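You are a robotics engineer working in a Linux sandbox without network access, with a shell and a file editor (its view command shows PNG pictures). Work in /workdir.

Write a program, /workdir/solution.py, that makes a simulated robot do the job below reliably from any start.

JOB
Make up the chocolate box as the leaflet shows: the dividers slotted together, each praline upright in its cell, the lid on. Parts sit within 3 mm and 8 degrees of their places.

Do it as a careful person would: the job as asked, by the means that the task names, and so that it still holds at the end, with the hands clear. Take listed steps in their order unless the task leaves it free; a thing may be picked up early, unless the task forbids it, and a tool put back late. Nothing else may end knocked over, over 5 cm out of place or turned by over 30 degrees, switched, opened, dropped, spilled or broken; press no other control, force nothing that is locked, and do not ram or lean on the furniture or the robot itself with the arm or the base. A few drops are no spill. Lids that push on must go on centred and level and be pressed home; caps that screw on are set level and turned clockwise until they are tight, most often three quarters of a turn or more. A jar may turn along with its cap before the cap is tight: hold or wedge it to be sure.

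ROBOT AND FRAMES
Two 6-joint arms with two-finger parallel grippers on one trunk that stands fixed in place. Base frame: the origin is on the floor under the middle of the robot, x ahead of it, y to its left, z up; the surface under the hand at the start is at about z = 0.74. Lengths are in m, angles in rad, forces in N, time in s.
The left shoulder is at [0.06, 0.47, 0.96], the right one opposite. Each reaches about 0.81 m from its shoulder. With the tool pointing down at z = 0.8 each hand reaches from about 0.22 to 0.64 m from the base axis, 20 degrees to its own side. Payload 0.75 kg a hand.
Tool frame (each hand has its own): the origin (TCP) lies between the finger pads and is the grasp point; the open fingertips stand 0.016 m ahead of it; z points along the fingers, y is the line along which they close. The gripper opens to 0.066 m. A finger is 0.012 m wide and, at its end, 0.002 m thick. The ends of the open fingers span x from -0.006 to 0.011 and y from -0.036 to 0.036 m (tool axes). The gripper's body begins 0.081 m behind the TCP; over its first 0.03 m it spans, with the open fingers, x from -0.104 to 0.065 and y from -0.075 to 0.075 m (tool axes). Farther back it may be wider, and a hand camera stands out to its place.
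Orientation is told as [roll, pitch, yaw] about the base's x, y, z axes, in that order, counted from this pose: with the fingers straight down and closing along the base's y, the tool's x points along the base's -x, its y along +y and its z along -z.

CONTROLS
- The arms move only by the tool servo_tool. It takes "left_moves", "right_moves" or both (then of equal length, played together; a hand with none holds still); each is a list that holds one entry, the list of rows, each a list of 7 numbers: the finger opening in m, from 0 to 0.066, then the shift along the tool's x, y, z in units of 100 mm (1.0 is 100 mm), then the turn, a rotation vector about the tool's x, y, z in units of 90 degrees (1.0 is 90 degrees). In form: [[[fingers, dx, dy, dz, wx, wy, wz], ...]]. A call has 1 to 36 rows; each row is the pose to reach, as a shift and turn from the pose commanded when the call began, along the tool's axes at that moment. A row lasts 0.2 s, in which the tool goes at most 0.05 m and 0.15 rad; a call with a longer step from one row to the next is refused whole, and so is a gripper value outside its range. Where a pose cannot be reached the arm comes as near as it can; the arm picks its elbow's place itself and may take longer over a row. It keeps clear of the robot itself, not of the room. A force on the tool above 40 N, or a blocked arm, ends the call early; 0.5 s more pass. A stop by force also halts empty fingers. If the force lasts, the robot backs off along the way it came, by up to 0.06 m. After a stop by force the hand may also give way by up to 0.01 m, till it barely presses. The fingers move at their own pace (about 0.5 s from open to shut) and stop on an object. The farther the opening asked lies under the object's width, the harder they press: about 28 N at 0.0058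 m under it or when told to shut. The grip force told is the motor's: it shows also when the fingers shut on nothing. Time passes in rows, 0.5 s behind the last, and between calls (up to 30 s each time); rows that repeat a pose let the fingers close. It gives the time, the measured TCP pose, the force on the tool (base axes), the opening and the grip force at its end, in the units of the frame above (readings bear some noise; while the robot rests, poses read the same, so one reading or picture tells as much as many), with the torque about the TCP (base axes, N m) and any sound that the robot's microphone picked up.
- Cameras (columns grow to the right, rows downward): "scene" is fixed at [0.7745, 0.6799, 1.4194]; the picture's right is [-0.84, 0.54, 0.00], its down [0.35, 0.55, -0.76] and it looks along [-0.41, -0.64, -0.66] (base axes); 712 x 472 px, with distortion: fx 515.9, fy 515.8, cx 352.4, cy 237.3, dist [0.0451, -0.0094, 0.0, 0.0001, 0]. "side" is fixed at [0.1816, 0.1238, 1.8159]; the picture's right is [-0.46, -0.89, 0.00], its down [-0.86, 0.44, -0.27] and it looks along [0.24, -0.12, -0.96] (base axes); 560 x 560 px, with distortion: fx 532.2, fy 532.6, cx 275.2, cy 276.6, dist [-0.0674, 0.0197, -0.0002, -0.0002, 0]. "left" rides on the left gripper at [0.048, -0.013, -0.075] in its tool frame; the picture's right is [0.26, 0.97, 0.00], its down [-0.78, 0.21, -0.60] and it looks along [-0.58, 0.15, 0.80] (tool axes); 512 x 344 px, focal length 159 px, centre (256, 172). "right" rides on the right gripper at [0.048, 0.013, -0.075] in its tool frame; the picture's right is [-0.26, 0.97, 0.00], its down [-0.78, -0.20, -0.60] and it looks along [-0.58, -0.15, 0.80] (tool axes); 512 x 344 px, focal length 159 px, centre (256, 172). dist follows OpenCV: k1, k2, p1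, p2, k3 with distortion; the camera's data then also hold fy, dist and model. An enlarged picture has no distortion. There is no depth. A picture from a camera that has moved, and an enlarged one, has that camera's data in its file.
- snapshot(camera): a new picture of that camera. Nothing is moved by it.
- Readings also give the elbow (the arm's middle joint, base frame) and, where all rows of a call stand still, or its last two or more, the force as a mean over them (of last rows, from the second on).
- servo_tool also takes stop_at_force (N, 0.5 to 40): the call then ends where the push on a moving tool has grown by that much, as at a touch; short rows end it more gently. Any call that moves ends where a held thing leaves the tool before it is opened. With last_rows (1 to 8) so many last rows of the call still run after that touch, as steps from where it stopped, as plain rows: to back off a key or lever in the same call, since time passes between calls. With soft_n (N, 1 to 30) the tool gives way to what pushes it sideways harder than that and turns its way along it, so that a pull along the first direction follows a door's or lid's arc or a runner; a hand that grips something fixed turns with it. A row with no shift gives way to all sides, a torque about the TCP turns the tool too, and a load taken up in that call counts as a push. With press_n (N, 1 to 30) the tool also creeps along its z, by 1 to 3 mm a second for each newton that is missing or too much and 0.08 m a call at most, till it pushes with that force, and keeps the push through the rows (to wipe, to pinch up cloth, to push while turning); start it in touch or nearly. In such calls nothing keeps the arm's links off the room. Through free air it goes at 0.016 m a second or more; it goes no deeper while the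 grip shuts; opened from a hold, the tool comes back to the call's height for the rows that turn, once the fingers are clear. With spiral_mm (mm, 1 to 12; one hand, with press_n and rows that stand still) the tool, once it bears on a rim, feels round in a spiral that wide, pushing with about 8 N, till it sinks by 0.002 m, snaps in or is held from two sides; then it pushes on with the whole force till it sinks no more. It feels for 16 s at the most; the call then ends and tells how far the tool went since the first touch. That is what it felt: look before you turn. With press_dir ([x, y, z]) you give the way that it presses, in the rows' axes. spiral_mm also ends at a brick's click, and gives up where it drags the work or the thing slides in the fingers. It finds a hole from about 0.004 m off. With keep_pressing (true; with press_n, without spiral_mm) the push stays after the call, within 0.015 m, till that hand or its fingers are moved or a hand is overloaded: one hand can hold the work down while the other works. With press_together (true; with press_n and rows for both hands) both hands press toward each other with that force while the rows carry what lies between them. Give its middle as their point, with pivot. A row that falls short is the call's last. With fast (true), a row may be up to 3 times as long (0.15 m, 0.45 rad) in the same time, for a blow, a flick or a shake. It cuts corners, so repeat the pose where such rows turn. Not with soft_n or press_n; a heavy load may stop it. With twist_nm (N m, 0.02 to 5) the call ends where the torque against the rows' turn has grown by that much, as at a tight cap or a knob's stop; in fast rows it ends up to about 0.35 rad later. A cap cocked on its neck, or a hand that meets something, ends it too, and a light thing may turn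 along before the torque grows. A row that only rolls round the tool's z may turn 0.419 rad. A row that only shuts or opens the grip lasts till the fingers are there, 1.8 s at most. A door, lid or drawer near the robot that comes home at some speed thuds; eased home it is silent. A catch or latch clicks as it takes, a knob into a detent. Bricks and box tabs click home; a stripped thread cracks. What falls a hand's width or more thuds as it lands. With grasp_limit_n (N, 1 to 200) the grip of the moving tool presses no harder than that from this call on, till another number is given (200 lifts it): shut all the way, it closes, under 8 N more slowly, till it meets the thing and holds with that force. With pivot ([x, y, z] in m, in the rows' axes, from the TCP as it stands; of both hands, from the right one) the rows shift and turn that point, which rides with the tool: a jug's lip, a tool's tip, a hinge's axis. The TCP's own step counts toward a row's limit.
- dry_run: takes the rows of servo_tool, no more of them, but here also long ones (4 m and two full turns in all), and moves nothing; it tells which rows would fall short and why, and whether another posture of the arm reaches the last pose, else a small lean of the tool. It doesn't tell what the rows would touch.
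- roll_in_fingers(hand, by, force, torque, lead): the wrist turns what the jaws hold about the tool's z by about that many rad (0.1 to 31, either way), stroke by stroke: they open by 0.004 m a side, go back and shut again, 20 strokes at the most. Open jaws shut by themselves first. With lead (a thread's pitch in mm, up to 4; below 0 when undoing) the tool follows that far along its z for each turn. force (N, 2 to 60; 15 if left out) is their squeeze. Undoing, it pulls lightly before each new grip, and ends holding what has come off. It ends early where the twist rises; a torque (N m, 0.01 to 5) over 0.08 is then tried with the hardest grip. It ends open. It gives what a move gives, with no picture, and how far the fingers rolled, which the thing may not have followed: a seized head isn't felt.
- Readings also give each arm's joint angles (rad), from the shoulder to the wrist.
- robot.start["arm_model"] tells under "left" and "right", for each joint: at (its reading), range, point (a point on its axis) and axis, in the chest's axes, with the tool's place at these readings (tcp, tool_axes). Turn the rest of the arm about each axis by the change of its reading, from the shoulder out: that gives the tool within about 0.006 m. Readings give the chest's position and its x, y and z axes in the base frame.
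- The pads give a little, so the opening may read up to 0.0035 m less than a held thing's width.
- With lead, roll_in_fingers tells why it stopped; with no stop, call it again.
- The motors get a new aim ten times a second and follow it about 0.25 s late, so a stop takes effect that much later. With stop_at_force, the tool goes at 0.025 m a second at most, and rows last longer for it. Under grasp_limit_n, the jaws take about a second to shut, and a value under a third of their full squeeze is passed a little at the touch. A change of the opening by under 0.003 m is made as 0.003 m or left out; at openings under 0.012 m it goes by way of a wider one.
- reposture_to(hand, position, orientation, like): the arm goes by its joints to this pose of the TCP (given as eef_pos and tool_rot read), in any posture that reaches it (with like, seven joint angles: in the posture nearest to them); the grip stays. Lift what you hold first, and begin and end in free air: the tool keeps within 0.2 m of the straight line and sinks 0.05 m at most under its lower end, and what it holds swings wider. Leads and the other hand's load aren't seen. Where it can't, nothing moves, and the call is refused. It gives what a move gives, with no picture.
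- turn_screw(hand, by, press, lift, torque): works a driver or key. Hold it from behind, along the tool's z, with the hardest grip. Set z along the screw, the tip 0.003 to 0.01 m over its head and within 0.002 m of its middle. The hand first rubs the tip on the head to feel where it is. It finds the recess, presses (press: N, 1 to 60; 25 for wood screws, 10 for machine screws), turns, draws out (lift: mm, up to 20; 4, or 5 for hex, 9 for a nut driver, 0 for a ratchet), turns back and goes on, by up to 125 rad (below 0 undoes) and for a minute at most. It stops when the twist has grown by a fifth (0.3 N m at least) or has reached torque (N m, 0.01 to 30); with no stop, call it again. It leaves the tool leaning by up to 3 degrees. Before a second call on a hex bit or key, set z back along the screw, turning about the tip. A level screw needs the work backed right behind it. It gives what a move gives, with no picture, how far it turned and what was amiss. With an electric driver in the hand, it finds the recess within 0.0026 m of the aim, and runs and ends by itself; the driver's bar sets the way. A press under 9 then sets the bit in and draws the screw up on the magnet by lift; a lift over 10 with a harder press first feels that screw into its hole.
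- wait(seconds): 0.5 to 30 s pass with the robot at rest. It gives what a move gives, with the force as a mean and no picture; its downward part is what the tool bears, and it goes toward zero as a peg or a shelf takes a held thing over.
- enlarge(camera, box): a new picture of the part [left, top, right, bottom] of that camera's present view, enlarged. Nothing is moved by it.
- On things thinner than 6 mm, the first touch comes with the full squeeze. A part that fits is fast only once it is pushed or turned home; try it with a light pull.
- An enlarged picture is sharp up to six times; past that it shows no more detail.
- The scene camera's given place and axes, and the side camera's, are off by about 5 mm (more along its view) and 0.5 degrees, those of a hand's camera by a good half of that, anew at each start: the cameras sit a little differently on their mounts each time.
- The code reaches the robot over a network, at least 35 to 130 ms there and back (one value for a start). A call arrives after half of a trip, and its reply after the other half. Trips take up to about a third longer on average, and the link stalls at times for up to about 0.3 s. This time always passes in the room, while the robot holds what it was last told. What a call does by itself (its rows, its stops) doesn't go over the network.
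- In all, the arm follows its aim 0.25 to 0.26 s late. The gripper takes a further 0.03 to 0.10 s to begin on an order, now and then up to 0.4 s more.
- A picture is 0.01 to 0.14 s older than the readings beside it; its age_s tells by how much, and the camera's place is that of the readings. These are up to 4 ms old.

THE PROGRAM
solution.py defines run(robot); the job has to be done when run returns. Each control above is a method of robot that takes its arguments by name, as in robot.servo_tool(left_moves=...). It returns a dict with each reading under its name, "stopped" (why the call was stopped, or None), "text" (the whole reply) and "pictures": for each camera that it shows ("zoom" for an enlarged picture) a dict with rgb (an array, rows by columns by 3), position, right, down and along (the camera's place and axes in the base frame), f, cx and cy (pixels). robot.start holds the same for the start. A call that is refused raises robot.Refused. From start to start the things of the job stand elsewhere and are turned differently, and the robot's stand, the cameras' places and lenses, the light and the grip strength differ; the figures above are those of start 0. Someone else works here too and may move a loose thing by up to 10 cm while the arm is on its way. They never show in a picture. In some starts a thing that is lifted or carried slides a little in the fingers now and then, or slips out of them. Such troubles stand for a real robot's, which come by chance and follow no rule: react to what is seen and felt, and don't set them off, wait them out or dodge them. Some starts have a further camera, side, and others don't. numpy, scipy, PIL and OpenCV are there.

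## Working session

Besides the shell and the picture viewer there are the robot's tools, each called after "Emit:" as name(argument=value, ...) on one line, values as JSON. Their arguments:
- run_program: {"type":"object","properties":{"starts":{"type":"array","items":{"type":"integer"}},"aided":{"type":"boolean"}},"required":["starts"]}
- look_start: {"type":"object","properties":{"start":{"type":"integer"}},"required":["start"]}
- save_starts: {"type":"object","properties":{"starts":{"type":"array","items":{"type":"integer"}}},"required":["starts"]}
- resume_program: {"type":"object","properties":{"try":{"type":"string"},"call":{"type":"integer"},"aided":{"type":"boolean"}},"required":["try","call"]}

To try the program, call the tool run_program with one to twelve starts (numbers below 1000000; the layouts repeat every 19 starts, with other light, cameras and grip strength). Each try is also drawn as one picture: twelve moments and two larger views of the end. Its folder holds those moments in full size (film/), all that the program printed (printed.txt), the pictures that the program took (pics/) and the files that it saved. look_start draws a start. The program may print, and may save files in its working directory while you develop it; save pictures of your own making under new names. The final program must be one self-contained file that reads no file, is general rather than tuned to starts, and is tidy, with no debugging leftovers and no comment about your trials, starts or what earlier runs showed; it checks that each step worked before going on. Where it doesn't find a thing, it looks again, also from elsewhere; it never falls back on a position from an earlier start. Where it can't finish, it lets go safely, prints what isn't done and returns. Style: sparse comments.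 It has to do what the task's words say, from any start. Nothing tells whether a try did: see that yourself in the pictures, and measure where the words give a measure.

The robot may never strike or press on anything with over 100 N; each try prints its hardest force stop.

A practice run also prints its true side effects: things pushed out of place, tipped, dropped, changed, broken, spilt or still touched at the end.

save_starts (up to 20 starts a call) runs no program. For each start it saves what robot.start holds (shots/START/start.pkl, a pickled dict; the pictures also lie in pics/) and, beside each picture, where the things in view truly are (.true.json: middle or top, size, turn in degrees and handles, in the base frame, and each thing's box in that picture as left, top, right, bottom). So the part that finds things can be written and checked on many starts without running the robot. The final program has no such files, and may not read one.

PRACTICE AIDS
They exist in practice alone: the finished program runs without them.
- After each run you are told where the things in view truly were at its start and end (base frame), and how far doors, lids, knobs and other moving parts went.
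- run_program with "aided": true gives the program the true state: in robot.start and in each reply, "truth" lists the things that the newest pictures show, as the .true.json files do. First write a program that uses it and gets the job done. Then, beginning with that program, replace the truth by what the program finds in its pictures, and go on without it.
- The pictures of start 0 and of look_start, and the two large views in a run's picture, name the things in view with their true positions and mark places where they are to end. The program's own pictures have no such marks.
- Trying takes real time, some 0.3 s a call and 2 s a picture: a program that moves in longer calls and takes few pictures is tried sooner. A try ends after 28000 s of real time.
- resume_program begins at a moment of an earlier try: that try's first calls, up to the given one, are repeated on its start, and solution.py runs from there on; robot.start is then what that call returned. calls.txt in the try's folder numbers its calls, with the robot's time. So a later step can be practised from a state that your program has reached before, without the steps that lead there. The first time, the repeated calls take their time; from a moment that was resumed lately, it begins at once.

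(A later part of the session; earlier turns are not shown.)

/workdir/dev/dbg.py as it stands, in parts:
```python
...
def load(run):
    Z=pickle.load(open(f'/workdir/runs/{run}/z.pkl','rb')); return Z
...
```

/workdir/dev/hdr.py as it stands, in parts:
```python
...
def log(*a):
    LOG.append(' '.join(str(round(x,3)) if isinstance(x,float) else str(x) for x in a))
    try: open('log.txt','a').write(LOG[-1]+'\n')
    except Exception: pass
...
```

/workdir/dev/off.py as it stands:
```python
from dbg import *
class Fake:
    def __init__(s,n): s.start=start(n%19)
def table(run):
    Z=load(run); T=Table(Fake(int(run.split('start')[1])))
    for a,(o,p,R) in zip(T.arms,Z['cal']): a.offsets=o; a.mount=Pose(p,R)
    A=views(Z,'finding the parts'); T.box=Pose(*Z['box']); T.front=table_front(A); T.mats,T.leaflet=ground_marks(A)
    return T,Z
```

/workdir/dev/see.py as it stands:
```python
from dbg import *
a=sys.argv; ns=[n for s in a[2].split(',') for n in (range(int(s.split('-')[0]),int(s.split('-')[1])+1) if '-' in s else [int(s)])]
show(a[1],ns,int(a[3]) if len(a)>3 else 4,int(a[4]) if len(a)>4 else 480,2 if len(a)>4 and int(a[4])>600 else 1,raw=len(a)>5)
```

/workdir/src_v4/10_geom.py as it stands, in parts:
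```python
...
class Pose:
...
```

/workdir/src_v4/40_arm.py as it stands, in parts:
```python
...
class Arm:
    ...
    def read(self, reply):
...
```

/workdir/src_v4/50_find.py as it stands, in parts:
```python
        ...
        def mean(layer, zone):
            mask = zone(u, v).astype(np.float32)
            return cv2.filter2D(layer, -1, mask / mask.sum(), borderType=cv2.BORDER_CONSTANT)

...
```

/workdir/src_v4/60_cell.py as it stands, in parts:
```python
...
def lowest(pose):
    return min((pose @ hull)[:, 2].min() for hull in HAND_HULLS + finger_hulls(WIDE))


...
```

```bash
cd /workdir; cat dev/x5.py; for f in runs/*/log.txt; do if grep -q "reposture\|^rep " $f; then echo $f; grep -A3 -B3 "reposture\|^rep " $f | cut -c1-260 | head -40; fi; done | head -90
```

```text
def run(robot):
    import traceback
    c=Table(robot); a=c.right
    def lag(t):
        e=a.chain.pose(a.aim-a.lead(a.q,a.way)); p=a.chain.pose(a.q)
        log(t,'lag',((e.p-p.p)*1e3).round(1),(turn_of(e.R@p.R.T)/DEG).round(1),'q',(a.q/DEG).round(0),'aim',(a.aim/DEG).round(0),a.force,a.reply['stopped'])
    def txt(r): log('   TEXT',[l for l in r['text'].split('\n') if not l.startswith(('left_','right_','chest','t:'))],[k for k in r if not k.startswith(('left_','right_','chest'))])
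    def dry(goal):
        s=(a.chain.pose(a.aim).inv@goal).vector
        r=robot.dry_run(right_moves=[[[.04,*(s[:3]*10).tolist(),*(s[3:]*2/np.pi).tolist()]]]); log('DRY',r['text'],[k for k in r])
    try:
        c.park(c.left); c.park(a); lag('park')
        g=around(np.array([.273,-.236,.80]),pointing_down(352*DEG,50*DEG),.004)
        dry(g); dry(around(np.array([.45,-.236,.80]),pointing_down(352*DEG,40*DEG),.004)); dry(Pose([.9,-.2,.8],pointing_down(0)))
        a.swing(g+UP*.05); lag('swing'); txt(a.reply)
        a.line(g); lag('down'); txt(a.reply)
        c.park(a); lag('park'); txt(a.reply)
        for _ in range(2):
            r=a.reply; q=a.q.copy(); a.read(robot.reposture_to(hand='right',position=list(r['right_eef_pos']),orientation=list(r['right_tool_rot']),like=list(r['right_joint angles']))); txt(a.reply)
            a.aim=q; a.way[:]=0; lag('reposture')
            a.line(a.pose+[.03,0,.03]); lag('moved')
        for limit in (8,15,None):
            a.opening=0; g=Pose([.33,-.52,.80],pointing_down(0)); c.travel(a,g); lag('above')
            a.line(g+UP*(-.06 if limit else -.13),step=.005,**({'stop_at_force':limit} if limit else {})); lag('touch'); txt(a.reply); log(a.pose)
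            a.read(robot.wait(seconds=.5)); lag('wait')
            a.line(a.pose+UP*.04); lag('up')
            a.line(a.pose+[.02,.02,.02]); lag('up2')
            r=a.reply; q=a.q.copy(); a.read(robot.reposture_to(hand='right',position=list(r['right_eef_pos']),orientation=list(r['right_tool_rot']),like=list(r['right_joint angles']))); a.aim=q; a.way[:]=0; lag('rep')
        a.grip(0); log('empty gap',a.gap); c.left.grip(0); log('empty gap',c.left.gap)
    except Exception: log(traceback.format_exc()); print(traceback.format_exc()[-200:])
runs/009_start19/log.txt
    39 <[460.1  13.4 739.8] [ 0.   0.1 67.9]> 1.0 390
    misfit [0.2 0.4 0.2 0.5 0.7 1.1 0.6 1.  0.4 1.1 0.4 0.3 0.3 0.6 0.3 0.3]
pre <[349.5 300.2 898.6] [ -43.7 -174.3    0.1]>
rep [-0.1  -1.53 -0.63  0.23 -0.05 -0.44] 180.8
down [-0.16 -0.4   0.02  0.08  0.06 -0.65]
down [-0.12 -0.33  0.14  0.08 -0.04 -0.48]
down [-0.06 -0.31  0.05  0.07 -0.02 -0.4 ]
runs/009_start21/log.txt
    39 <[460.2  45.1 739.8] [-0.  -0.3 89.5]> 0.77 355
    misfit [0.4 1.  0.5 0.6 0.6 0.4 1.  0.8 0.2 0.6 0.4 0.6 0.6 0.8 0.8 1.1]
pre <[349.1 301.3 900.4] [ -44.2 -174.3    0.4]>
rep [ 0.26 -1.38 -0.75 -0.12  0.06  0.39] 169.2
down [-0.06 -0.2  -0.18 -0.1   0.25 -0.12]
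down [-0.09 -0.25  0.03 -0.14 -0.11 -0.1 ]
down [-0.11 -0.19 -0.36 -0.05  0.15 -0.24]
runs/009_start23/log.txt
    39 <[491.2 153.2 740.1] [ -0.1   0.1 138.5]> 0.8 338
    misfit [0.4 0.4 0.6 0.4 0.3 0.8 0.3 0.8 1.3 1.7 2.6 0.6 1.2 3.  2.4 0.5]
pre <[350.5 298.6 898.1] [ 43.9 174.3  -0.1]>
rep [-0.16 -1.39 -0.94  0.05  0.41 -0.17] 184.5
down [-0.01 -0.27 -0.18  0.22  0.4  -0.12]
down [ 0.17 -0.31 -0.08  0.24  0.21  0.02]
down [ 0.19 -0.28 -0.07  0.27  0.17 -0.02]
runs/009_start24/log.txt
    39 <[489.1  94.1 739.5] [  0.    0.5 153.9]> 0.81 374
    misfit [0.5 0.6 1.1 0.6 0.4 2.1 0.5 0.8 1.  1.2 1.2 0.8 1.  0.6 0.9 1.5]
pre <[351.2 301.1 899.7] [ -43.9 -174.5    0.2]>
rep [ 0.13 -1.35 -0.83  0.06  0.28  0.07] 176.3
down [ 0.08 -0.22 -0.16 -0.16  0.16 -0.03]
down [ 0.04 -0.17 -0.17 -0.12 -0.02 -0.1 ]
down [ 0.04 -0.01 -0.28 -0.2   0.04  0.17]
runs/009_start25/log.txt
    82 <[569.9 100.4 739.9] [-0.1 -0.  65.7]> 0.78 337
    misfit [0.7 0.5 1.1 0.7 1.2 1.3 0.4 2.  0.6 0.9 1.2 1.  0.6 0.4]
pre <[349.8 302.1 899.5] [ -44.  -174.5    0.4]>
rep [ 0.27 -1.34 -1.   -0.08  0.34  0.16] 273.7
down [ 0.17 -0.36  0.1  -0.26 -0.06 -0.07]
down [ 0.2  -0.35  0.05 -0.27  0.03 -0.03]
down [ 0.23 -0.34  0.06 -0.28  0.03  0.03]
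runs/009_start27/log.txt
    39 <[509.7  93.6 739.4] [-0.1 -0.  88.4]> 0.78 352
    misfit [0.2 0.7 0.6 0.7 0.4 0.9 0.6 1.2 0.7 0.5 1.  0.3 1.  1.2 0.9 0.9]
pre <[351.4 302.8 898.9] [ -44.3 -174.5    0.4]>
rep [ 0.33 -1.22 -1.02 -0.15  0.48  0.55] 176.1
down [ 0.19 -0.19 -0.29 -0.16  0.41 -0.03]
down [ 0.11 -0.28 -0.13 -0.14  0.12 -0.1 ]
down [ 0.09 -0.33  0.05 -0.12  0.02 -0.22]
runs/009_start30/log.txt
    39 <[429.6 141.1 739.8] [-0.4 -0.1 54.5]> 0.99 440
    misfit [0.4 0.6 0.5 0.7 0.5 0.8 0.4 0.7 0.6 1.3 2.2 0.7 0.8 1.3 0.7 1.3]
pre <[350.4 303.  898.8] [ -44.  -174.4   -0.2]>
rep [ 0.08 -1.33 -0.92  0.06  0.38 -0.05] 183.3
down [-0.03 -0.27  0.16  0.19 -0.13 -0.42]
down [-0.04 -0.36  0.11  0.18 -0.03 -0.41]
down [-0.03 -0.24 -0.02  0.17 -0.01 -0.38]
runs/009_start31/log.txt
    39 <[454.9 139.8 741.9] [  0.4   0.6 141.3]> 0.76 345
    misfit [0.4 0.3 0.6 0.4 0.3 0.6 0.3 0.5 1.6 2.4 1.2 0.5 0.8 0.7 2.2 3.3]
pre <[351.5 301.1 900.4] [ -43.9 -174.1   -0.1]>
rep [ 0.22 -1.48 -0.71  0.05  0.07  0.1 ] 174.3
down [ 0.13 -0.28 -0.36 -0.13  0.38 -0.21]
down [ 0.09 -0.33 -0.14 -0.09  0.18 -0.21]
down [ 0.12 -0.41 -0.   -0.19  0.13 -0.18]
runs/017_start19/log.txt
park lag [  3.    1.4 -21.5] [ 0.5 -0.8  0.1] q [  0. -20. 121.  -1.  79.   0.] aim [ -0. -19. 124.   0.  74.  -0.] [ 0.4 -0.3 -6.7] None
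   TEXT ["right joints allow a turn about the tool's z of: [2.967, -2.967]"] ['stopped', 'text', 't', "right joints allow a turn about the tool's z of", 'truth', 'pictures']
   TEXT [] ['stopped', 'text', 't', 'truth', 'pictures']
reposture lag [-1.3  0.  -2.3] [-0.1  0.5  0. ] q [  0. -20. 121.  -1.  79.   0.] aim [  0. -20. 121.  -1.  79.   0.] [1.8 1.2 5.1] None
moved lag [ 0.4 -0.1  2.2] [-0.1 -0.4 -0.1] q [  0. -14. 111.  -1.  85.   0.] aim [  0. -14. 110.  -1.  85.   0.] [-6.8  0.4 -4.6] None
   TEXT [] ['stopped', 'text', 't', 'truth', 'pictures']
reposture lag [-2.4  0.7 -3.5] [0.2 0.8 0.2] q [  0. -14. 111.  -1.  85.   0.] aim [  0. -14. 111.  -1.  85.   0.] [ 1.6 -0.4  4.4] None
moved lag [0.6 0.7 1.7] [ 0.2 -0.5  0.1] q [  0.  -9. 101.  -1.  90.   0.] aim [  0.  -9. 100.  -1.  90.   0.] [-7.3  0.  -6. ] None
above lag [-1.4 -1.  -0.2] [ 0.1  0.2 -0.3] q [-10.   9. 137.  -0.  34. -10.] aim [-11.   9. 137.  -0.  34. -11.] [ 2.7 -0.1  4.7] None
STOP right stopped in row 12 (right hand): the force on the tool changed by as much as was asked; the commanded pose now lies on the row's line, as far along as the tool got [-2.4 -0.3 -0.5]
--
wait lag [ 0.7 -0.1  0.1] [-0.1 -0.2  0.1] q [-11.  18. 137.  -1.  25. -11.] aim [-11.  17. 137.  -1.  25. -11.] [ 1.8 -0.9 -2.3] None
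up lag [ 1.6 -0.3  0.7] [-0.2 -0.5  0. ] q [-11.  10. 137.  -0.  34. -11.] aim [-11.   9. 136.  -0.  34. -11.] [-2.1 -0.7 -7.1] None
up2 lag [ 0.8 -0.3  0.6] [-0.1 -0.2  0.2] q [ -6.   9. 133.   0.  40.  -7.] aim [ -6.   8. 132.   0.  40.  -6.] [-2.  -0.1 -7.3] None
rep lag [-4.8  1.3 -3.2] [ 0.2  1.1 -0. ] q [ -6.   9. 133.   0.  40.  -7.] aim [ -6.   9. 133.   0.  40.  -7.] [ 0.9 -0.6  2.8] None
above lag [-0.3  1.5  0.6] [ 0.1 -0.1  0.1] q [-11.   9. 137.  -0.  34. -10.] aim [-10.   9. 137.  -0.  34. -10.] [ 2.4 -0.3  4.2] None
STOP right stopped in row 12 (right hand): the force on the tool changed by as much as was asked; the commanded pose now lies on the row's line, as far along as the tool got [-2.9  0.4  3.6]
touch lag [0. 0. 0.] [0. 0. 0.] q [-11.  18. 137.   1.  25. -11.] aim [-11.  17. 137.   0.  25. -11.] [-2.9  0.4  3.6] stopped in row 12 (right hand): the force on the tool changed by as much as was asked; the commanded pose now lies on the row's line, as far 
--
wait lag [ 0.   0.  -0.1] [-0. -0.  0.] q [-11.  18. 137.   1.  25. -11.] aim [-11.  17. 137.   0.  25. -11.] [-3.1  1.2  3.7] None
up lag [1.  0.7 0.4] [ 0.  -0.1 -0.1] q [-11.  10. 137.   0.  33. -11.] aim [-11.   9. 136.   0.  33. -11.] [-1.3  1.2 -7.3] None
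up2 lag [0.3 0.7 0.6] [ 0.1 -0.   0.1] q [ -6.   9. 133.   0.  39.  -7.] aim [ -6.   7. 132.   0.  39.  -6.] [-2.3 -0.3 -7.6] None
rep lag [-5.3  1.1 -4. ] [0.2 1.  0.1] q [ -6.   9. 133.   0.  39.  -6.] aim [ -6.   9. 133.   0.  39.  -7.] [1.6 0.1 2.8] None
above lag [-1.1  0.2 -0.4] [ 0.1  0.2 -0. ] q [-10.   9. 137.  -0.  34. -10.] aim [-11.   9. 137.  -0.  34. -10.] [ 3.  -1.4  4.7] None
STOP right stopped in row 13 (right hand): the force on the tool passed its limit at 58 N (the readings are from after the stop); the commanded pose is now the measured one [-0.7 -0.5  5.3]
```

```bash
cd /workdir; for s in 19 46 47 56; do echo == $s; grep -v "trim" runs/022_start$s/log.txt | grep -B3 -A3 "^STOP" | cut -c1-230; done; echo; grep -h "STOP" runs/01[0-9]_*/log.txt runs/02[01]_*/log.txt | grep left | grep "held thing" | cut -c1-200
```

```text
== 19
PACK 4 [-60.  -20.   14.2] 2.1 [array([-73.,   0.]), array([-45.,   0.])]
take 4 132 [-0.47  0.24  1.15] 3 0.72 0.78
  gripped 24.2 [ 2.56 -0.   18.17] 3.1
STOP right stopped in row 4 (right hand): the held thing left the tool; the commanded pose is now the measured one [ 0.3  0.5 -1.2] 528.7 <[ 512.9 -338.9  802.9] [-23.3 178.1  -0.3]>
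examine [134, 135] [ 508. -340.  754.] 4 [ 507.9  -340.76  756.37] 2 0.82 0.71
PACK 4 [-60.  -20.   14.2] 2.1 [array([-73.,   0.]), array([-45.,   0.])]
take 4 136 [-0.59  0.25  1.43] 1 0.72 0.84
== 46
carry <[11.6 40.2 31.9] [-179.8    0.     9. ]> <[360.  66. 740.] [  0.   0. 150.]> [0.   0.   0.02]
close left 93 <[511.2  94.3 739.9] [-0.1 -0.1 88.3]> 0.95 375
wall 0.001
STOP left stopped in row 9 (left hand): the held thing left the tool; the commanded pose is now the measured one [ 5.4 -5.6  0.7] 259.8 <[379.5  61.6 789.9] [ 79.5 155.4  -4.6]>
close left 95 <[445.5  79.9 740. ] [  0.    0.1 112.7]> 1.0 410
carry <[10.  40.2 32. ] [180.  -0.   0.]> <[360.  66. 740.] [  0.   0. 150.]> [0.   0.   0.02]
close left 96 <[445.6  78.9 740.1] [ -0.1   0.1 112.6]> 0.96 385
== 47
PACK 4 [20.  20.  14.2] 2.3 [array([-14.,   5.]), array([-315.,    5.])]
take 4 146 [-0.37 -0.52  1.16] 1 0.7 0.81
  gripped 24.2 [ 2.01  0.   17.62] 3.9
STOP right stopped in row 4 (right hand): the held thing left the tool; the commanded pose is now the measured one [-2.9 -3.7 -0.6] 591.8 <[289.9 -84.5 799.3] [-107.6  139.5    4.7]>
examine [148, 149] [292. -82. 754.] 4 [290.46 -83.95 757.71] 2 0.8 0.72
PACK 4 [20.  20.  14.2] 2.3 [array([-14.,   5.]), array([-315.,    5.])]
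take 4 150 [-0.06 -0.83  1.1 ] 1 0.7 0.82
== 56
PACK 1 [-60.   20.   14.2] 3.3 [array([-91.,  20.]), array([-120.,   20.])]
take 1 159 [-0.27 -0.64  0.29] 3 0.91 0.82
  gripped 24.4 [ 2.44  0.   18.32] 2.6
STOP right stopped in row 4 (right hand): the held thing left the tool; the commanded pose is now the measured one [ 4.7  4.8 -0.5] 712.8 <[439.5   7.2 791.9] [-81.4 140.5  14.6]>
examine [161, 162] [442.   8. 754.] 1 [442.9   10.72 751.4 ] 3 0.83 0.7
PACK 1 [-60.   20.   14.2] 3.3 [array([-91.,  20.]), array([-120.,   20.])]
take 1 163 [-0.11 -0.34  0.23] 3 0.92 0.79

STOP left stopped in row 5 (left hand): the held thing left the tool; the commanded pose is now the measured one [ 4.7 -6.4 -0.7]
STOP left stopped in row 7 (left hand): the held thing left the tool; the commanded pose is now the measured one [ 4.8 -1.2  0.7] t: 176.9
STOP right stopped in row 9 (right hand): the held thing left the tool; the commanded pose is now the measured one [2.3 3.3 1.1] 449.3 <[ 435.8 -117.4  821.3] [-34.4 156.4   4. ]>
STOP right stopped in row 2 (right hand): the held thing left the tool; the commanded pose is now the measured one [4.1 8.3 0.6] 572.4 <[331.  -26.3 784.1] [ 65.9 152.4  -8. ]>
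STOP right stopped in row 2 (right hand): the held thing left the tool; the commanded pose is now the measured one [ 4.6 10.  -0.3] 586.2 <[330.8 -27.5 784.2] [ 66.1 152.3  -8.2]>
STOP right stopped in row 2 (right hand): the held thing left the tool; the commanded pose is now the measured one [-3.3 -4.4  7.3] 623.4 <[327.6 -33.6 781.1] [ 74.6 148.9  -9.6]>
STOP right stopped in row 2 (right hand): the held thing left the tool; the commanded pose is now the measured one [ 5.2 11.7  2.9] 643.5 <[330.1 -35.1 781.4] [ 67.3 151.8  -8.8]>
STOP right stopped in row 2 (right hand): the held thing left the tool; the commanded pose is now the measured one [5.3 9.6 1.6] 657.5 <[330.9 -36.1 781.5] [ 67.1 151.8  -8.3]>
STOP right stopped in row 2 (right hand): the held thing left the tool; the commanded pose is now the measured one [ 4.1 10.  -0.6] 674.4 <[330.  -33.9 782.4] [ 65.5 147.6 -10.9]>
STOP right stopped in row 2 (right hand): the held thing left the tool; the commanded pose is now the measured one [0.1 1.  0.4] 685.6 <[332.5 -36.2 784.9] [ 65.  147.7 -11.3]>
STOP right stopped in row 2 (right hand): the held thing left the tool; the commanded pose is now the measured one [ 3.8  9.8 -0.5] 696.3 <[330.2 -35.2 782.8] [ 64.6 147.8 -10.9]>
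STOP right stopped in row 2 (right hand): the held thing left the tool; the commanded pose is now the measured one [3.  6.8 1. ] 715.0 <[331.8 -35.5 783.5] [ 65.1 147.6 -11.2]>
STOP right stopped in row 1 (right hand): the held thing left the tool; the commanded pose is now the measured one [-0.7 -1.8  0.8] 841.6 <[347.9 -68.3 779.9] [ 45.7 138.6 -14.9]>
STOP right stopped in row 3 (right hand): the held thing left the tool; the commanded pose is now the measured one [0.2 0.2 0.9] 905.5 <[348.6 -84.3 782.9] [ 45.4 139.1 -14.5]>
STOP right stopped in row 3 (right hand): the held thing left the tool; the commanded pose is now the measured one [-2.5 -8.   0.7] 958.8 <[350.8 -91.8 785.2] [ 55.4 135.7 -17.1]>
STOP right stopped in row 3 (right hand): the held thing left the tool; the commanded pose is now the measured one [-2.6 -6.7 -0.1] 999.8 <[ 358.2 -106.3  781.4] [ 55.2 135.9 -17.4]>
STOP right stopped in row 1 (right hand): the held thing left the tool; the commanded pose is now the measured one [ 4.5  6.8 -0.5] 707.9 <[326.7 -28.6 782.5] [-75.5 153.1   7.4]>
STOP right stopped in row 2 (right hand): the held thing left the tool; the commanded pose is now the measured one [3.7 7.3 0.3] 819.3 <[285.6  88.3 785.5] [-149.1   84.8   19.3]>
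STOP right stopped in row 2 (right hand): the held thing left the tool; the commanded pose is now the measured one [-1.7 -4.5 -0.2] 836.8 <[287.2  90.5 784.3] [-127.1  111.3   17.2]>
STOP right stopped in row 2 (right hand): the held thing left the tool; the commanded pose is now the measured one [-1.9 -4.9 -0.5] 852.2 <[286.1  87.9 783.3] [-119.9  118.7   15.9]>
```

```bash
cd /workdir; cat > dev/st3.py <<'E'
import sys,glob,re,numpy as np
np.set_printoptions(precision=2,suppress=True,linewidth=200)
num=lambda s:[float(x) for x in re.findall(r'-?\d+\.?\d*',s)]
R=[]
for f in sorted(glob.glob(f'/workdir/runs/{sys.argv[1]}_*/log.txt')):
    L=[l for l in open(f).read().splitlines() if 'trim' not in l]; E=[]
    for i,l in enumerate(L):
        if l.startswith('examine'): E.append(num(l))
        if l.startswith('PACK') and L[i+1].startswith('take') and len(L)>i+3 and 'gripped' in L[i+2]:
            t=num(L[i+1]); g=num(L[i+2]); ok=not L[i+3].startswith('STOP')
            h=num(L[i+4]) if ok and 'in hand' in L[i+4] else [np.nan]*9
            R.append([int(f.split('start')[1].split('/')[0]),t[0],t[4],g[0],g[3],g[4],ok,h[7]-g[3],num(L[i])[-3]])
R=np.array(R)
print('start colour dz gap heldz force ok inhand-held lean')
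print(R[R[:,6]==0])
for c in (1,2,3,4):
    m=(R[:,1]==c)&(R[:,6]==1); print(c,m.sum(),'dz',R[m,2].mean().round(2),R[m,2].std().round(2),'gap',np.percentile(R[m,3],[0,10,50,100]),'heldz',np.percentile(R[m,4],[0,10,50,90,100]),'inhand',np.nanmean(R[m,7]).round(2),np.nanstd(R[m,7]).round(2))
E
python3 dev/st3.py 022
```

```text
start colour dz gap heldz force ok inhand-held lean
[[19.    4.    1.15 24.2  18.17  3.1   0.     nan  0.  ]
 [47.    4.    1.16 24.2  17.62  3.9   0.     nan  5.  ]
 [50.    4.    0.67 24.1  17.18  6.1   0.     nan 25.  ]
 [50.    4.    1.13 24.4  17.27  2.5   0.     nan 25.  ]
 [50.    4.    0.61 24.3  17.67  3.3   0.     nan 25.  ]
 [50.    1.    0.36 23.8  18.43  2.9   0.     nan 15.  ]
 [52.    4.    0.1  23.8  18.3   5.3   0.     nan  0.  ]
 [52.    4.    0.6  23.6  18.1   6.4   0.     nan  5.  ]
 [52.    4.    1.03 24.4  17.78  4.2   0.     nan  5.  ]
 [52.    1.    2.42 16.4  21.04  2.9   0.     nan  0.  ]
 [52.    1.    3.13 19.2  18.19  2.7   0.     nan  0.  ]
 [52.    1.    2.27 22.6  15.63 11.3   0.     nan  0.  ]
 [52.    1.    2.12 15.6  20.98  3.4   0.     nan  0.  ]
 [52.    1.    2.91 22.   15.61  6.1   0.     nan  0.  ]
 [52.    1.    2.54 20.4  17.59  3.8   0.     nan  0.  ]
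 [52.    1.    2.74 20.4  17.45  4.5   0.     nan  0.  ]
 [52.    1.    2.03 19.6  18.07  5.3   0.     nan  0.  ]
 [56.    1.    0.29 24.4  18.32  2.6   0.     nan 20.  ]]
1 22 dz 0.57 0.89 gap [12.6 23.8 24.2 24.5] heldz [15.46 16.06 17.27 18.23 22.88] inhand -0.45 0.82
2 21 dz 1.34 0.53 gap [24.  24.1 24.4 24.8] heldz [14.74 16.56 17.75 18.77 20.75] inhand 0.29 0.67
3 21 dz 0.39 1.01 gap [23.4 23.8 24.1 24.5] heldz [14.05 16.07 16.94 17.93 20.38] inhand 0.17 1.13
4 21 dz 1.2 0.42 gap [24.1 24.4 24.5 25.2] heldz [14.47 15.81 16.89 17.58 17.65] inhand 0.56 0.3
```

```bash
cd /workdir; grep -v "trim" runs/022_start45/log.txt | sed -n '/STEP the pralines/,$p' | grep -v "File \|~~\|\^\^" | cut -c1-170 | sed -n '22,75p'; grep "^stock" runs/022_start45/log.txt | cut -c1-600;  grep -v "trim" runs/022_start45/log.txt | sed -n '/STEP finding the pral/,/STEP bring/p' | cut -c1-150
```

```text
  gripped 24.0 [ 2.13 -0.   16.17] 4.5
  box 165 <[362.8  65.3 740.5] [  0.    0.1 -31.1]> 0.97 283
  in hand 166 24.0 [ 2.13 -0.   16.17] [-0.08 -0.54 16.89] 1 0.88
  release 10.6 [-0.47 -0.49 10.12] [ 1.7  4.4 -2.2]
  opened 27.0 [-0.28 -0.61 10.12]
  box 167 <[363.1  65.3 740.5] [  0.1   0.2 -31.1]> 0.96 304
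  LANDED 3 168 [-0.33  0.19  0.06] 0.38 40 ('TRUE', ([0.0, -0.9], 0), [0, -1, -5])
PACK 4 [60.  20.  14.2] 3.8 [array([61., 20.]), array([75., 20.])]
take 4 169 [-1.09 -0.35  1.51] 1 0.59 0.87
  gripped 24.5 [ 2.42  0.   17.65] 5.1
  box 170 <[362.9  65.3 740.4] [  0.2   0.2 -31.2]> 0.95 211
  in hand 171 24.5 [ 2.42  0.   17.65] [ 2.32 -0.27 17.55] 1 0.8
  release 10.9 [ 0.09 -0.58 11.23] [ 7.2 10.2 -6.4]
  opened 27.5 [-0.03 -0.81 11.82]
  box 172 <[363.   65.3 740.4] [  0.1   0.2 -31.2]> 0.94 233
  LANDED 4 173 [ 0.34 -0.06  0.2 ] 0.63 59 ('TRUE', ([0.3, 0.2], 0), [0, -1, -5])
stand_up 92 [  7.   0. -40.] [ 480. -378.  740.]
take 2 174 [0.05 0.32 0.24] 92 0.9 0.81
  gripped 24.5 [ 3.45 -0.   12.38] 4.8
examine [175, 176] [ 480. -378.  751.] 2 [ 476.06 -383.14  754.14] 75 1.03 0.84
stand_up 75 [ 45.  40. -35.] [ 480. -378.  740.]
take 2 177 [-1.44 -1.8   0.68] 73 0.93 0.76
  gripped 24.5 [ 2.89  0.   11.82] 3.9
examine [178, 179] [ 480. -378.  751.] 2 [ 479.79 -378.56  751.44] 3 0.99 0.78
examine [181, 182] [ 478. -376.  754.] 2 [ 479.61 -378.65  751.59] 3 0.95 0.79
examine [183, 184] [560. -90. 754.] 4 [558.77 -94.05 757.76] 2 0.72 0.74
examine [185, 186] [438. -26. 754.] 1 [417.92 -13.1  757.77] 41 -0.14 0.05
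examine [187, 188] [400. 106. 754.] 1 [417.68 131.51 735.18] 51 0.48 0.07
examine [190, 191] [488. -96. 754.] 1 [486.78 -95.07 757.11] 3 0.96 0.87
examine [192, 193] [458.  44. 754.] 1 [446.87  36.88 765.06] 22 0.38 0.12
examine [194, 195] [454.  20. 754.] 1 [454.79  34.95 751.14] 47 0.23 0.06
examine [196, 197] [400. 106. 754.] 1 [419.49 140.44 730.71] 71 0.42 0.05
examine [198, 199] [440. -24. 754.] 1 [422.32 -12.94 756.49] 44 0.59 0.18
examine [201, 202] [ 480. -122.  754.] 1 [ 481.95 -122.57  756.94] 3 0.92 0.84
examine [204, 205] [ 478. -376.  754.] 2 [ 479.7  -378.57  751.71] 2 0.95 0.81
examine [206, 207] [ 554. -118.  754.] 4 [ 552.99 -119.82  757.7 ] 2 0.75 0.72
examine [208, 209] [442. -44. 754.] 1 [423.48 -32.21 757.96] 36 -0.18 0.0
examine [210, 211] [ 482. -130.  754.] 1 [ 482.04 -122.82  757.22] 6 0.89 0.75
examine [212, 213] [390. -60. 754.] 1 [392.43 -54.5  755.18] 11 0.39 0.13
examine [215, 216] [442. -44. 754.] 1 [426.18 -32.29 756.68] 28 -0.32 0.0
examine [217, 218] [390. -60. 754.] 1 [392.06 -57.2  757.86] 26 0.41 0.14
examine [220, 221] [388. -52. 754.] 1 [392.14 -55.89 758.91] 32 0.39 0.1
Traceback (most recent call last):
<run_path>.Trouble: a praline is not found

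stock 0.252 <[327.  501.9 746.5] [-3.6 -1.2 87.4]> [[<[563.2 398.7 746.4] [-0.   0.  90.6]>], [<[427.5 351.4 746.1] [ 0.  -0.  93.9]>, <[495.4 358.1 744.7] [-0.   0.  90.4]>, <[494.3 478.6 745.1] [ 0.  -0.  90.5]>]] [[0.406, -0.152], [0.488, -0.092], [0.462, -0.218], [0.306, -0.136], [0.622, -0.024], [0.56, -0.092], [0.52, -0.242], [0.638, 0.024], [0.26, -0.124], [0.692, 0.418], [0.258, -0.062], [0.26, -0.54]]
STEP finding the pralines 89.9
examine [52, 53] [ 406. -152.  754.] 3 [ 405.51 -150.8   757.63] 2 0.86 0.67
examine [54, 55] [488. -92. 754.] 1 [487.57 -91.52 757.24] 4 0.95 0.82
examine [56, 57] [ 462. -218.  754.] 1 [ 461.74 -218.    757.47] 2 0.92 0.88
examine [58, 59] [ 306. -136.  754.] 2 [ 304.68 -134.89  757.01] 3 0.94 0.71
examine [60, 61] [560. -92. 754.] 4 [558.94 -93.74 757.67] 4 0.7 0.67
examine [62, 63] [ 520. -242.  754.] 4 [ 519.42 -241.02  757.01] 2 0.78 0.61
examine [64, 65] [ 260. -124.  754.] 4 [ 262.92 -130.31  741.1 ] 28 0.41 0.0
examine [66, 67] [258. -62. 754.] 4 [263.77 -43.7  709.97] 3 -0.23 0.0
examine [70, 71] [280. -94. 754.] 2 [275.26 -90.07 754.02] 92 0.88 0.79
examine [72, 73] [ 268. -134.  754.] 4 [ 263.2  -123.8   728.64] 15 0.38 0.0
examine [74, 75] [454.  74. 754.] 1 [446.33  92.96 760.54] 60 0.45 0.04
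examine [77, 78] [436.  92. 754.] 1 [432.5  110.66 750.41] 69 0.7 0.17
examine [79, 80] [ 268. -134.  754.] 4 [ 262.87 -124.09  728.66] 15 0.39 0.0
examine [97, 98] [ 258. -122.  754.] 4 [ 260.64 -129.74  742.46] 29 0.38 0.0
examine [99, 100] [258. -62. 754.] 4 [264.42 -44.58 709.99] 11 -0.22 0.02
STEP bringing the box within reach 262.7
```

```bash
cd /workdir/dev; python3 - <<'E'
from off import *
Z=load('022_start45')
for n in range(180,204):
    p=Z['pics'][n]; a=p['arms'][1]; P=Pose(a[0],a[1]); print(n,(P.p*1e3).round(), 'lean',round(np.degrees(np.arccos(-P.R[2,2]))),'lowest',round(lowest(P)*1e3))
E
python3 see.py 022_start45 173,180,189,192,194,196,198,200,203 3 500 raw
```

```text
180 [ 450. -229.  958.] lean 1 lowest 941
181 [ 482. -397.  850.] lean 23 lowest 831
182 [ 458. -380.  849.] lean 23 lowest 830
183 [ 558. -104.  850.] lean 20 lowest 831
184 [ 566. -147.  831.] lean 52 lowest 814
185 [454. -60. 841.] lean 37 lowest 823
186 [410. -41. 843.] lean 31 lowest 824
187 [404.  44. 827.] lean 54 lowest 806
188 [361.  61. 829.] lean 51 lowest 812
189 [ 432. -279.  955.] lean 17 lowest 936
190 [ 502. -131.  843.] lean 34 lowest 824
191 [ 464. -108.  848.] lean 29 lowest 829
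192 [459.  27. 849.] lean 23 lowest 830
193 [403.  23. 832.] lean 52 lowest 815
194 [461.   4. 849.] lean 20 lowest 830
195 [477. -37. 835.] lean 52 lowest 818
196 [405.  42. 826.] lean 54 lowest 806
197 [361.  61. 830.] lean 51 lowest 812
198 [460. -62. 845.] lean 40 lowest 826
199 [412. -42. 845.] lean 31 lowest 826
200 [ 375. -229.  953.] lean 17 lowest 934
201 [ 490. -142.  847.] lean 25 lowest 829
202 [ 466. -134.  848.] lean 23 lowest 830
203 [ 452. -230.  960.] lean 0 lowest 943
```

View /workdir/v/a.png

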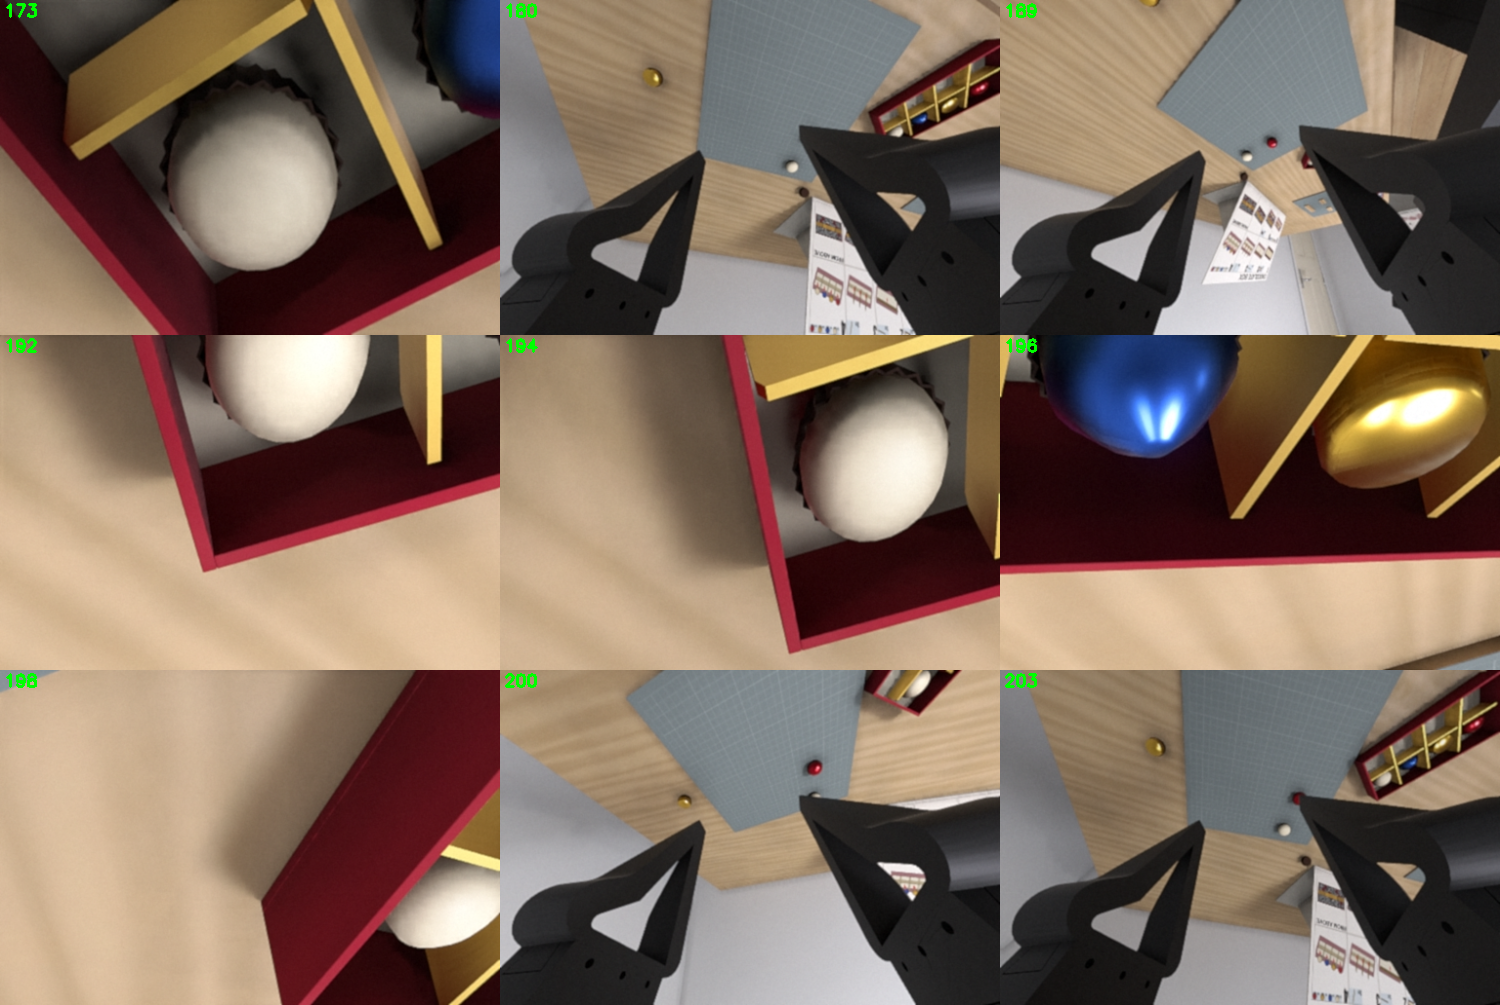

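```bash
cd /workdir; for s in 45 46 51 50; do echo == $s; grep "^PACK\|LANDED\|  release\|  opened\| CHECK 77\|^spot" runs/022_start$s/log.txt | sed 's/array//g' | awk '/CHECK|spot/{print substr($0,1,90)} /^PACK/{p=$0} /release/{r=$0} /opened/{o=$0} /LANDED/{n=index($0,"TRUE"); gsub(/ +/," ",p); gsub(/ +/," ",r); gsub(/ +/," ",o); print p "|" substr(r,1,36) "|" o "|" substr($0,n+6)}'; done
```

```text
== 45
spot <[360.  68. 740.] [  0.   0. 150.]> 7.177
 CHECK 77 <[-0.5 -0.4  0.7] [-0.5 -0.2  0.2]> 0.4
 CHECK 77 <[-0.  -0.7 -0.1] [ 0.1  0.4 -0.3]> 0.9
 CHECK 77 <[-0.1 -0.7  0.6] [ 0.2 -0.3  0.6]> 1.1
PACK 1 [-60. 20. 14.2] 3.8 [([46., 25.]), ([105., 25.])]| release 10.8 [ 0.31 0.02 10.79] [-1| opened 27.4 [ 0.24 0.46 11.19]| ([0.9, 0.3], 0), [0, 0, -5])
PACK 2 [-20. 20. 14.2] 3.2 [([106., 20.]), ([90., 20.])]| release 8.9 [-0.38 -0.52 9.66] [-0.| opened 27.0 [-1.11 -0.39 9.74]| ([0.4, 0.8], 0), [0, 0, -5])
PACK 3 [20. 20. 14.2] 3.2 [([76., 20.]), ([90., 20.])]| release 10.6 [-0.47 -0.49 10.12] [ | opened 27.0 [-0.28 -0.61 10.12]| ([0.0, -0.9], 0), [0, -1, -5])
PACK 4 [60. 20. 14.2] 3.8 [([61., 20.]), ([75., 20.])]| release 10.9 [ 0.09 -0.58 11.23] [ | opened 27.5 [-0.03 -0.81 11.82]| ([0.3, 0.2], 0), [0, -1, -5])
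== 46
spot <[360.  66. 740.] [  0.   0. 150.]> 7.182
 CHECK 77 <[-0.5 -0.5  0.3] [-0.2  0.2  0.1]> 0.6
 CHECK 77 <[-0.   0.2  0.4] [0.1 0.1 0.4]> 0.4
 CHECK 77 <[ 0.  -0.1 -0.1] [0.8 0.  0.1]> 0.3
PACK 1 [ 60. -20. 14.2] 3.6 [([-90., 20.]), ([-75., 20.])]| release 11.9 [-0. -0.15 12.67] [ -6| opened 27.5 [-0.26 -0.2 11.99]| ([-0.2, 0.0], 0), [0, -7, 0])
PACK 2 [ 20. -20. 14.2] 3.1 [([-90., 20.]), ([-90., 20.])]| release 9.5 [-0.04 0.07 10.75] [ 7.| opened 27.5 [-1.2 -1.14 13.05]| ([-1.8, -1.9], 0), [0, -7, 0])
PACK 3 [-20. -20. 14.2] 3.0 [([-75., 20.]), ([-90., 20.])]| release 10.2 [-0.38 -0.19 11.05] [-| opened 28.2 [-0.38 -0.19 10.95]| ([-2.3, 0.5], 0), [0, -7, -2])
PACK 3 [-20. -20. 14.2] 3.0 [([-75., 20.]), ([-90., 20.])]| release 10.2 [-0.38 -0.19 11.05] [-| opened 28.2 [-0.38 -0.19 10.95]| ([-2.2, 0.4], 0), [0, -7, -2])
PACK 4 [-60. -20. 14.2] 3.6 [([-75., 20.]), ([-105., 20.])]| release 10.3 [ 0.14 0.43 10.82] [-4| opened 28.2 [0.24 1.27 8.38]| ([0.6, 0.9], 0), [1, -6, 10])
PACK 3 [60. 20. 14.2] 2.8 [([-120., 10.]), ([-75., 10.])]| release 12.8 [ 0.13 0.48 12.65] [ 1| opened 27.2 [ 0.29 -0.82 12.89]| ([0.1, 1.8], 0), [1, -2, 10])
PACK 4 [20. 20. 14.2] 2.2 [([-90., 10.]), ([-90., 10.])]| release 7.9 [0.38 0.52 8.81] [ 0.7 | opened 27.9 [ 0.5 -0.92 9.23]| ([0.8, 0.0], 0), [1, -2, 10])
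PACK 2 [-20. 20. 14.2] 2.2 [([-120., 10.]), ([-90., 10.])]| release 7.3 [-0.39 -0.48 7.49] [ 8.| opened 27.9 [-0.51 -0.68 7.99]| ([-0.4, -0.6], 0), [1, -2, 10])
== 51
spot <[354.  74. 740.] [  0.   0. 150.]> 7.136
 CHECK 77 <[ 0.5 -0.2  0.6] [ 0.1 -0.2  0.8]> 0.7
 CHECK 77 <[ 0.3  0.4 -0. ] [ 1.2  0.1 -0.1]> 0.3
 CHECK 77 <[ 0.6 -0.4  0.6] [ 0.1 -0.5  0.5]> 0.7
PACK 1 [-60. 20. 14.2] 3.9 [([30., 25.]), ([105., 25.])]| release 11.6 [-0.32 -0.23 12.7 ] [ | opened 26.8 [ 0.39 0.14 13.32]| ([-0.2, 1.0], 0), [1, 0, 0])
PACK 2 [-20. 20. 14.2] 3.5 [([30., 25.]), ([90., 25.])]| release 10.3 [-0.06 0.34 11.15] [ 5| opened 27.8 [ 0.05 0.3 11.24]| ([-0.4, 1.8], 0), [1, 0, 0])
PACK 3 [20. 20. 14.2] 3.4 [([105., 25.]), ([90., 25.])]| release 10.6 [-0.47 0.16 11.74] [-0| opened 27.4 [-0.57 0.26 11.73]| ([-0.4, 0.2], 0), [1, 0, 0])
PACK 4 [60. 20. 14.2] 3.9 [([74., 25.]), ([75., 25.])]| release 10.9 [ 0.4 0.02 11.67] [-1.| opened 27.9 [ 0.14 -0.13 11.67]| ([-1.6, 0.9], 0), [0, 8, 0])
PACK 3 [-60. -20. 14.2] 2.9 [([60., 15.]), ([105., 15.])]| release 8.6 [0.6 0.32 8.36] [ 1.7 5| opened 26.8 [1.16 0.34 8.97]| ([-0.7, 1.0], 0), [0, 8, 0])
PACK 4 [-20. -20. 14.2] 2.5 [([75., 15.]), ([90., 15.])]| release 8.8 [0.44 0.1 9.85] [-0.2 2| opened 27.9 [ 0.69 -0.41 8.04]| ([-1.2, 0.8], 0), [0, 8, 0])
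PACK 2 [ 20. -20. 14.2] 2.5 [([60., 15.]), ([90., 15.])]| release 12.4 [-0.63 -0.25 12.35] [0| opened 27.8 [-0.42 -1.37 9.64]| ([-1.0, 1.0], 0), [-2, 8, 0])
PACK 1 [ 60. -20. 14.2] 3.0 [([75., 15.]), ([60., 15.])]| release 9.8 [-0.62 0.22 9.49] [-0.1| opened 27.0 [-0.95 0.27 9.57]| ([-1.5, 0.5], 0), [-2, 5, 0])
== 50
spot <[358.  72. 740.] [  0.   0. 150.]> 7.167
 CHECK 77 <[0.3 0.5 0.3] [-0.5  0.1 -0.2]> 0.7
 CHECK 77 <[-0.7 -0.2  0.2] [-0.1 -0.  -0.3]> 0.4
 CHECK 77 <[ 0.2  0.8 -0.2] [-0.2  0.4  0.1]> 0.9
PACK 1 [ 60. -20. 14.2] 3.8 [([-135., 25.]), ([-75., 25.])]| release 13.5 [-0.47 -0.11 14.38] [ | opened 27.9 [-0.48 -1.66 16.88]| ([-0.4, -0.7], 0), [0, -1, 0])
PACK 2 [ 20. -20. 14.2] 3.3 [([-120., 20.]), ([-90., 20.])]| release 8.2 [0.13 0.13 8.87] [ 1.2 | opened 27.4 [ 1. 0.26 10.56]| ([1.5, -1.0], 0), [0, -1, 0])
PACK 3 [-20. -20. 14.2] 3.3 [([-105., 20.]), ([-90., 20.])]| release 8.0 [-0.18 0.44 7.66] [ 5.8| opened 26.4 [1.17 0.57 7.74]| ([-0.7, -0.2], 0), [0, -1, 0])
PACK 4 [-60. -20. 14.2] 3.8 [([-120., 25.]), ([-105., 25.])]| release 11.4 [ 0.09 0.37 10.86] [ -| opened 27.6 [ 0.46 -0.45 11.35]| ([-0.4, -1.4], 0), [0, -1, 0])
PACK 3 [60. 20. 14.2] 2.9 [([-105., 15.]), ([-60., 15.])]| release 8.9 [0.42 0.56 8.82] [ 1.4 | opened 27.4 [0.19 0.49 9.31]| ([0.9, 0.6], 0), [0, -1, 0])
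PACK 4 [20. 20. 14.2] 2.5 [([-135., 10.]), ([-90., 10.])]| release 8.1 [-0.02 4.04 6. ] [ 9.6 | opened 27.9 [-0.25 6.11 6.13]| ([0.5, 2.4], 0), [0, -3, 0])
PACK 2 [-20. 20. 14.2] 2.4 [([-135., 10.]), ([-90., 10.])]| release 7.3 [0.42 2.23 6.5 ] [ 8.2 | opened 27.0 [0.48 1.88 7.18]| ([0.7, 1.1], 0), [0, -3, 0])
PACK 1 [-60. 20. 14.2] 2.9 [([-105., 15.]), ([-120., 15.])]| release 10.5 [ 0.01 0.44 11.28] [-2| opened 27.0 [ 0.52 -0.86 12.46]| ([-0.4, 0.4], 0), [0, -3, 0])
```

```bash
cd /workdir; python3 dev/st.py 022 >/dev/null; python3 - <<'E'
import numpy as np
np.set_printoptions(precision=2,suppress=True,linewidth=200)
A=np.load('/tmp/A.npy')
# colour, seen2, true2, share, drop, rel2, op2, yaw, lean
ok=np.hypot(*A[:,7:9].T)<1.2; A=A[ok]; print(len(A),'true sd',A[:,3:5].std(0),'rel',A[:,7:9].std(0))
d=A[:,3:5]-A[:,7:9]; s=A[:,1:3]-A[:,7:9]
y=np.radians(A[:,11]); f=np.c_[np.cos(y),np.sin(y)]; c=np.c_[-np.sin(y),np.cos(y)]
tool=lambda d:np.c_[(d*f).sum(1),(d*c).sum(1)]
for name,m in [('drop<8.5',A[:,6]<8.5),('8.5-10.5',(A[:,6]>=8.5)&(A[:,6]<10.5)),('>10.5',A[:,6]>=10.5),('lean<10',A[:,12]<10),('10-15',(A[:,12]>=10)&(A[:,12]<20)),('>=20',A[:,12]>=20)]+[(f'col{k}',A[:,0]==k) for k in (1,2,3,4)]:
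    print(name,m.sum(),'true-rel fwd/side mean',tool(d)[m].mean(0),'sd',tool(d)[m].std(0),'| seen-rel',tool(s)[m].mean(0),tool(s)[m].std(0),'| cov',np.sqrt(np.abs(((tool(d)[m]-tool(d)[m].mean(0))*(tool(s)[m]-tool(s)[m].mean(0))).mean(0))))
o=tool(A[:,9:11]-A[:,7:9]); print('slope on opened',[np.polyfit(o[:,k],tool(d)[:,k],1) for k in (0,1)])
E
```

```text
77 true sd [0.86 0.88] rel [0.39 0.34]
drop<8.5 24 true-rel fwd/side mean [ 0.55 -0.04] sd [0.59 0.63] | seen-rel [ 0.36 -0.05] [0.46 0.5 ] | cov [0.4  0.49]
8.5-10.5 27 true-rel fwd/side mean [ 0.48 -0.11] sd [0.78 0.8 ] | seen-rel [0.46 0.  ] [0.9  0.46] | cov [0.55 0.51]
>10.5 26 true-rel fwd/side mean [ 0.54 -0.04] sd [0.87 0.69] | seen-rel [0.21 0.17] [0.95 0.6 ] | cov [0.62 0.55]
lean<10 21 true-rel fwd/side mean [ 0.39 -0.26] sd [0.62 0.43] | seen-rel [ 0.21 -0.25] [0.36 0.23] | cov [0.35 0.26]
10-15 23 true-rel fwd/side mean [0.41 0.27] sd [0.7  0.64] | seen-rel [0.12 0.23] [0.6  0.41] | cov [0.54 0.4 ]
>=20 33 true-rel fwd/side mean [ 0.69 -0.17] sd [0.84 0.82] | seen-rel [0.59 0.1 ] [1.05 0.65] | cov [0.56 0.64]
col1 20 true-rel fwd/side mean [ 0.46 -0.22] sd [0.58 0.48] | seen-rel [-0.2  -0.03] [0.57 0.37] | cov [0.39 0.24]
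col2 19 true-rel fwd/side mean [ 0.79 -0.15] sd [0.71 0.79] | seen-rel [ 0.57 -0.06] [0.51 0.6 ] | cov [0.53 0.65]
col3 20 true-rel fwd/side mean [ 0.24 -0.2 ] sd [0.81 0.63] | seen-rel [0.68 0.  ] [0.99 0.44] | cov [0.43 0.32]
col4 18 true-rel fwd/side mean [0.62 0.35] sd [0.81 0.77] | seen-rel [0.33 0.29] [0.79 0.6 ] | cov [0.74 0.63]
slope on opened [array([0.1 , 0.51]), array([ 0.4 , -0.06])]
```

```bash
cd /workdir; grep -B4 "STOP left.*held thing" runs/*/log.txt | cut -c1-210 | grep -v trim; echo; grep -c "^pinched" runs/*/log.txt | grep -v ":0" | wc -l; grep -h "^pinched" runs/*/log.txt | wc -l; python3 - <<'E'
import glob,re,numpy as np
num=lambda s:[float(x) for x in re.findall(r'-?\d+\.?\d*',s)]
for f in sorted(glob.glob('/workdir/runs/02[0-2]_*/log.txt')):
    L=open(f).read().splitlines(); out=[]
    for i,l in enumerate(L):
        if l.startswith('pinched'):
            p=num(l); 
            for m in L[i+1:i+9]:
                if m.startswith('pinched'): break
                if m.startswith('  fit: hand'):
                    q=num(m); d=np.array(q[:3])-p[1:4]
                    if abs(d[0])>2 or abs(d[2])>2: out.append(d.round(1).tolist())
                    break
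    if out: print(f.split('/')[-2],out)
E
```

```text
runs/016_start19/log.txt-carry <[26.6 40.2 31.9] [-179.8    0.     9. ]> <[310.  34. 740.] [ 0.  0. 90.]> [0.   0.   0.02]
runs/016_start19/log.txt-close left 77 <[460.2  13.1 740. ] [-0.1 -0.3 68. ]> 0.99 351
runs/016_start19/log.txt-wall 0.002
runs/016_start19/log.txt:STOP left stopped in row 5 (left hand): the held thing left the tool; the commanded pose is now the measured one [ 4.7 -6.4 -0.7]
--
runs/019_start19/log.txt-close left 62 <[358.1 349.6 747.9] [-0.1 -0.2 77.9]> 0.91 414
runs/019_start19/log.txt-close left 63 <[358.5 349.8 748. ] [  -0.     0.1 -102.2]> 0.91 245
runs/019_start19/log.txt-lid gripped 0.018 20.8 <[ 2.   0.4 30.7] [  -0.3 -179.9    0.2]>
runs/019_start19/log.txt:STOP left stopped in row 7 (left hand): the held thing left the tool; the commanded pose is now the measured one [ 4.8 -1.2  0.7] t: 176.9
--
runs/022_start46/log.txt-carry <[11.6 40.2 31.9] [-179.8    0.     9. ]> <[360.  66. 740.] [  0.   0. 150.]> [0.   0.   0.02]
runs/022_start46/log.txt-close left 93 <[511.2  94.3 739.9] [-0.1 -0.1 88.3]> 0.95 375
runs/022_start46/log.txt-wall 0.001
runs/022_start46/log.txt:STOP left stopped in row 9 (left hand): the held thing left the tool; the commanded pose is now the measured one [ 5.4 -5.6  0.7] 259.8 <[379.5  61.6 789.9] [ 79.5 155.4  -4.6]>

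31
155
020_start19 [[-0.3, -0.4, -2.5], [0.4, 0.2, -3.3]]
020_start50 [[2.3, 0.5, 0.7]]
022_start19 [[0.6, -0.5, -2.5], [0.8, 0.4, -5.3]]
022_start41 [[1.1, 0.5, -2.2]]
022_start45 [[2.2, -0.8, 2.3], [2.7, -0.1, 1.1]]
022_start46 [[2.9, -1.1, 1.1], [3.1, 0.4, 0.9]]
022_start47 [[-0.2, -0.1, -3.6]]
022_start51 [[1.1, 0.6, 2.3]]
022_start56 [[-2.3, -0.1, 1.0]]
```

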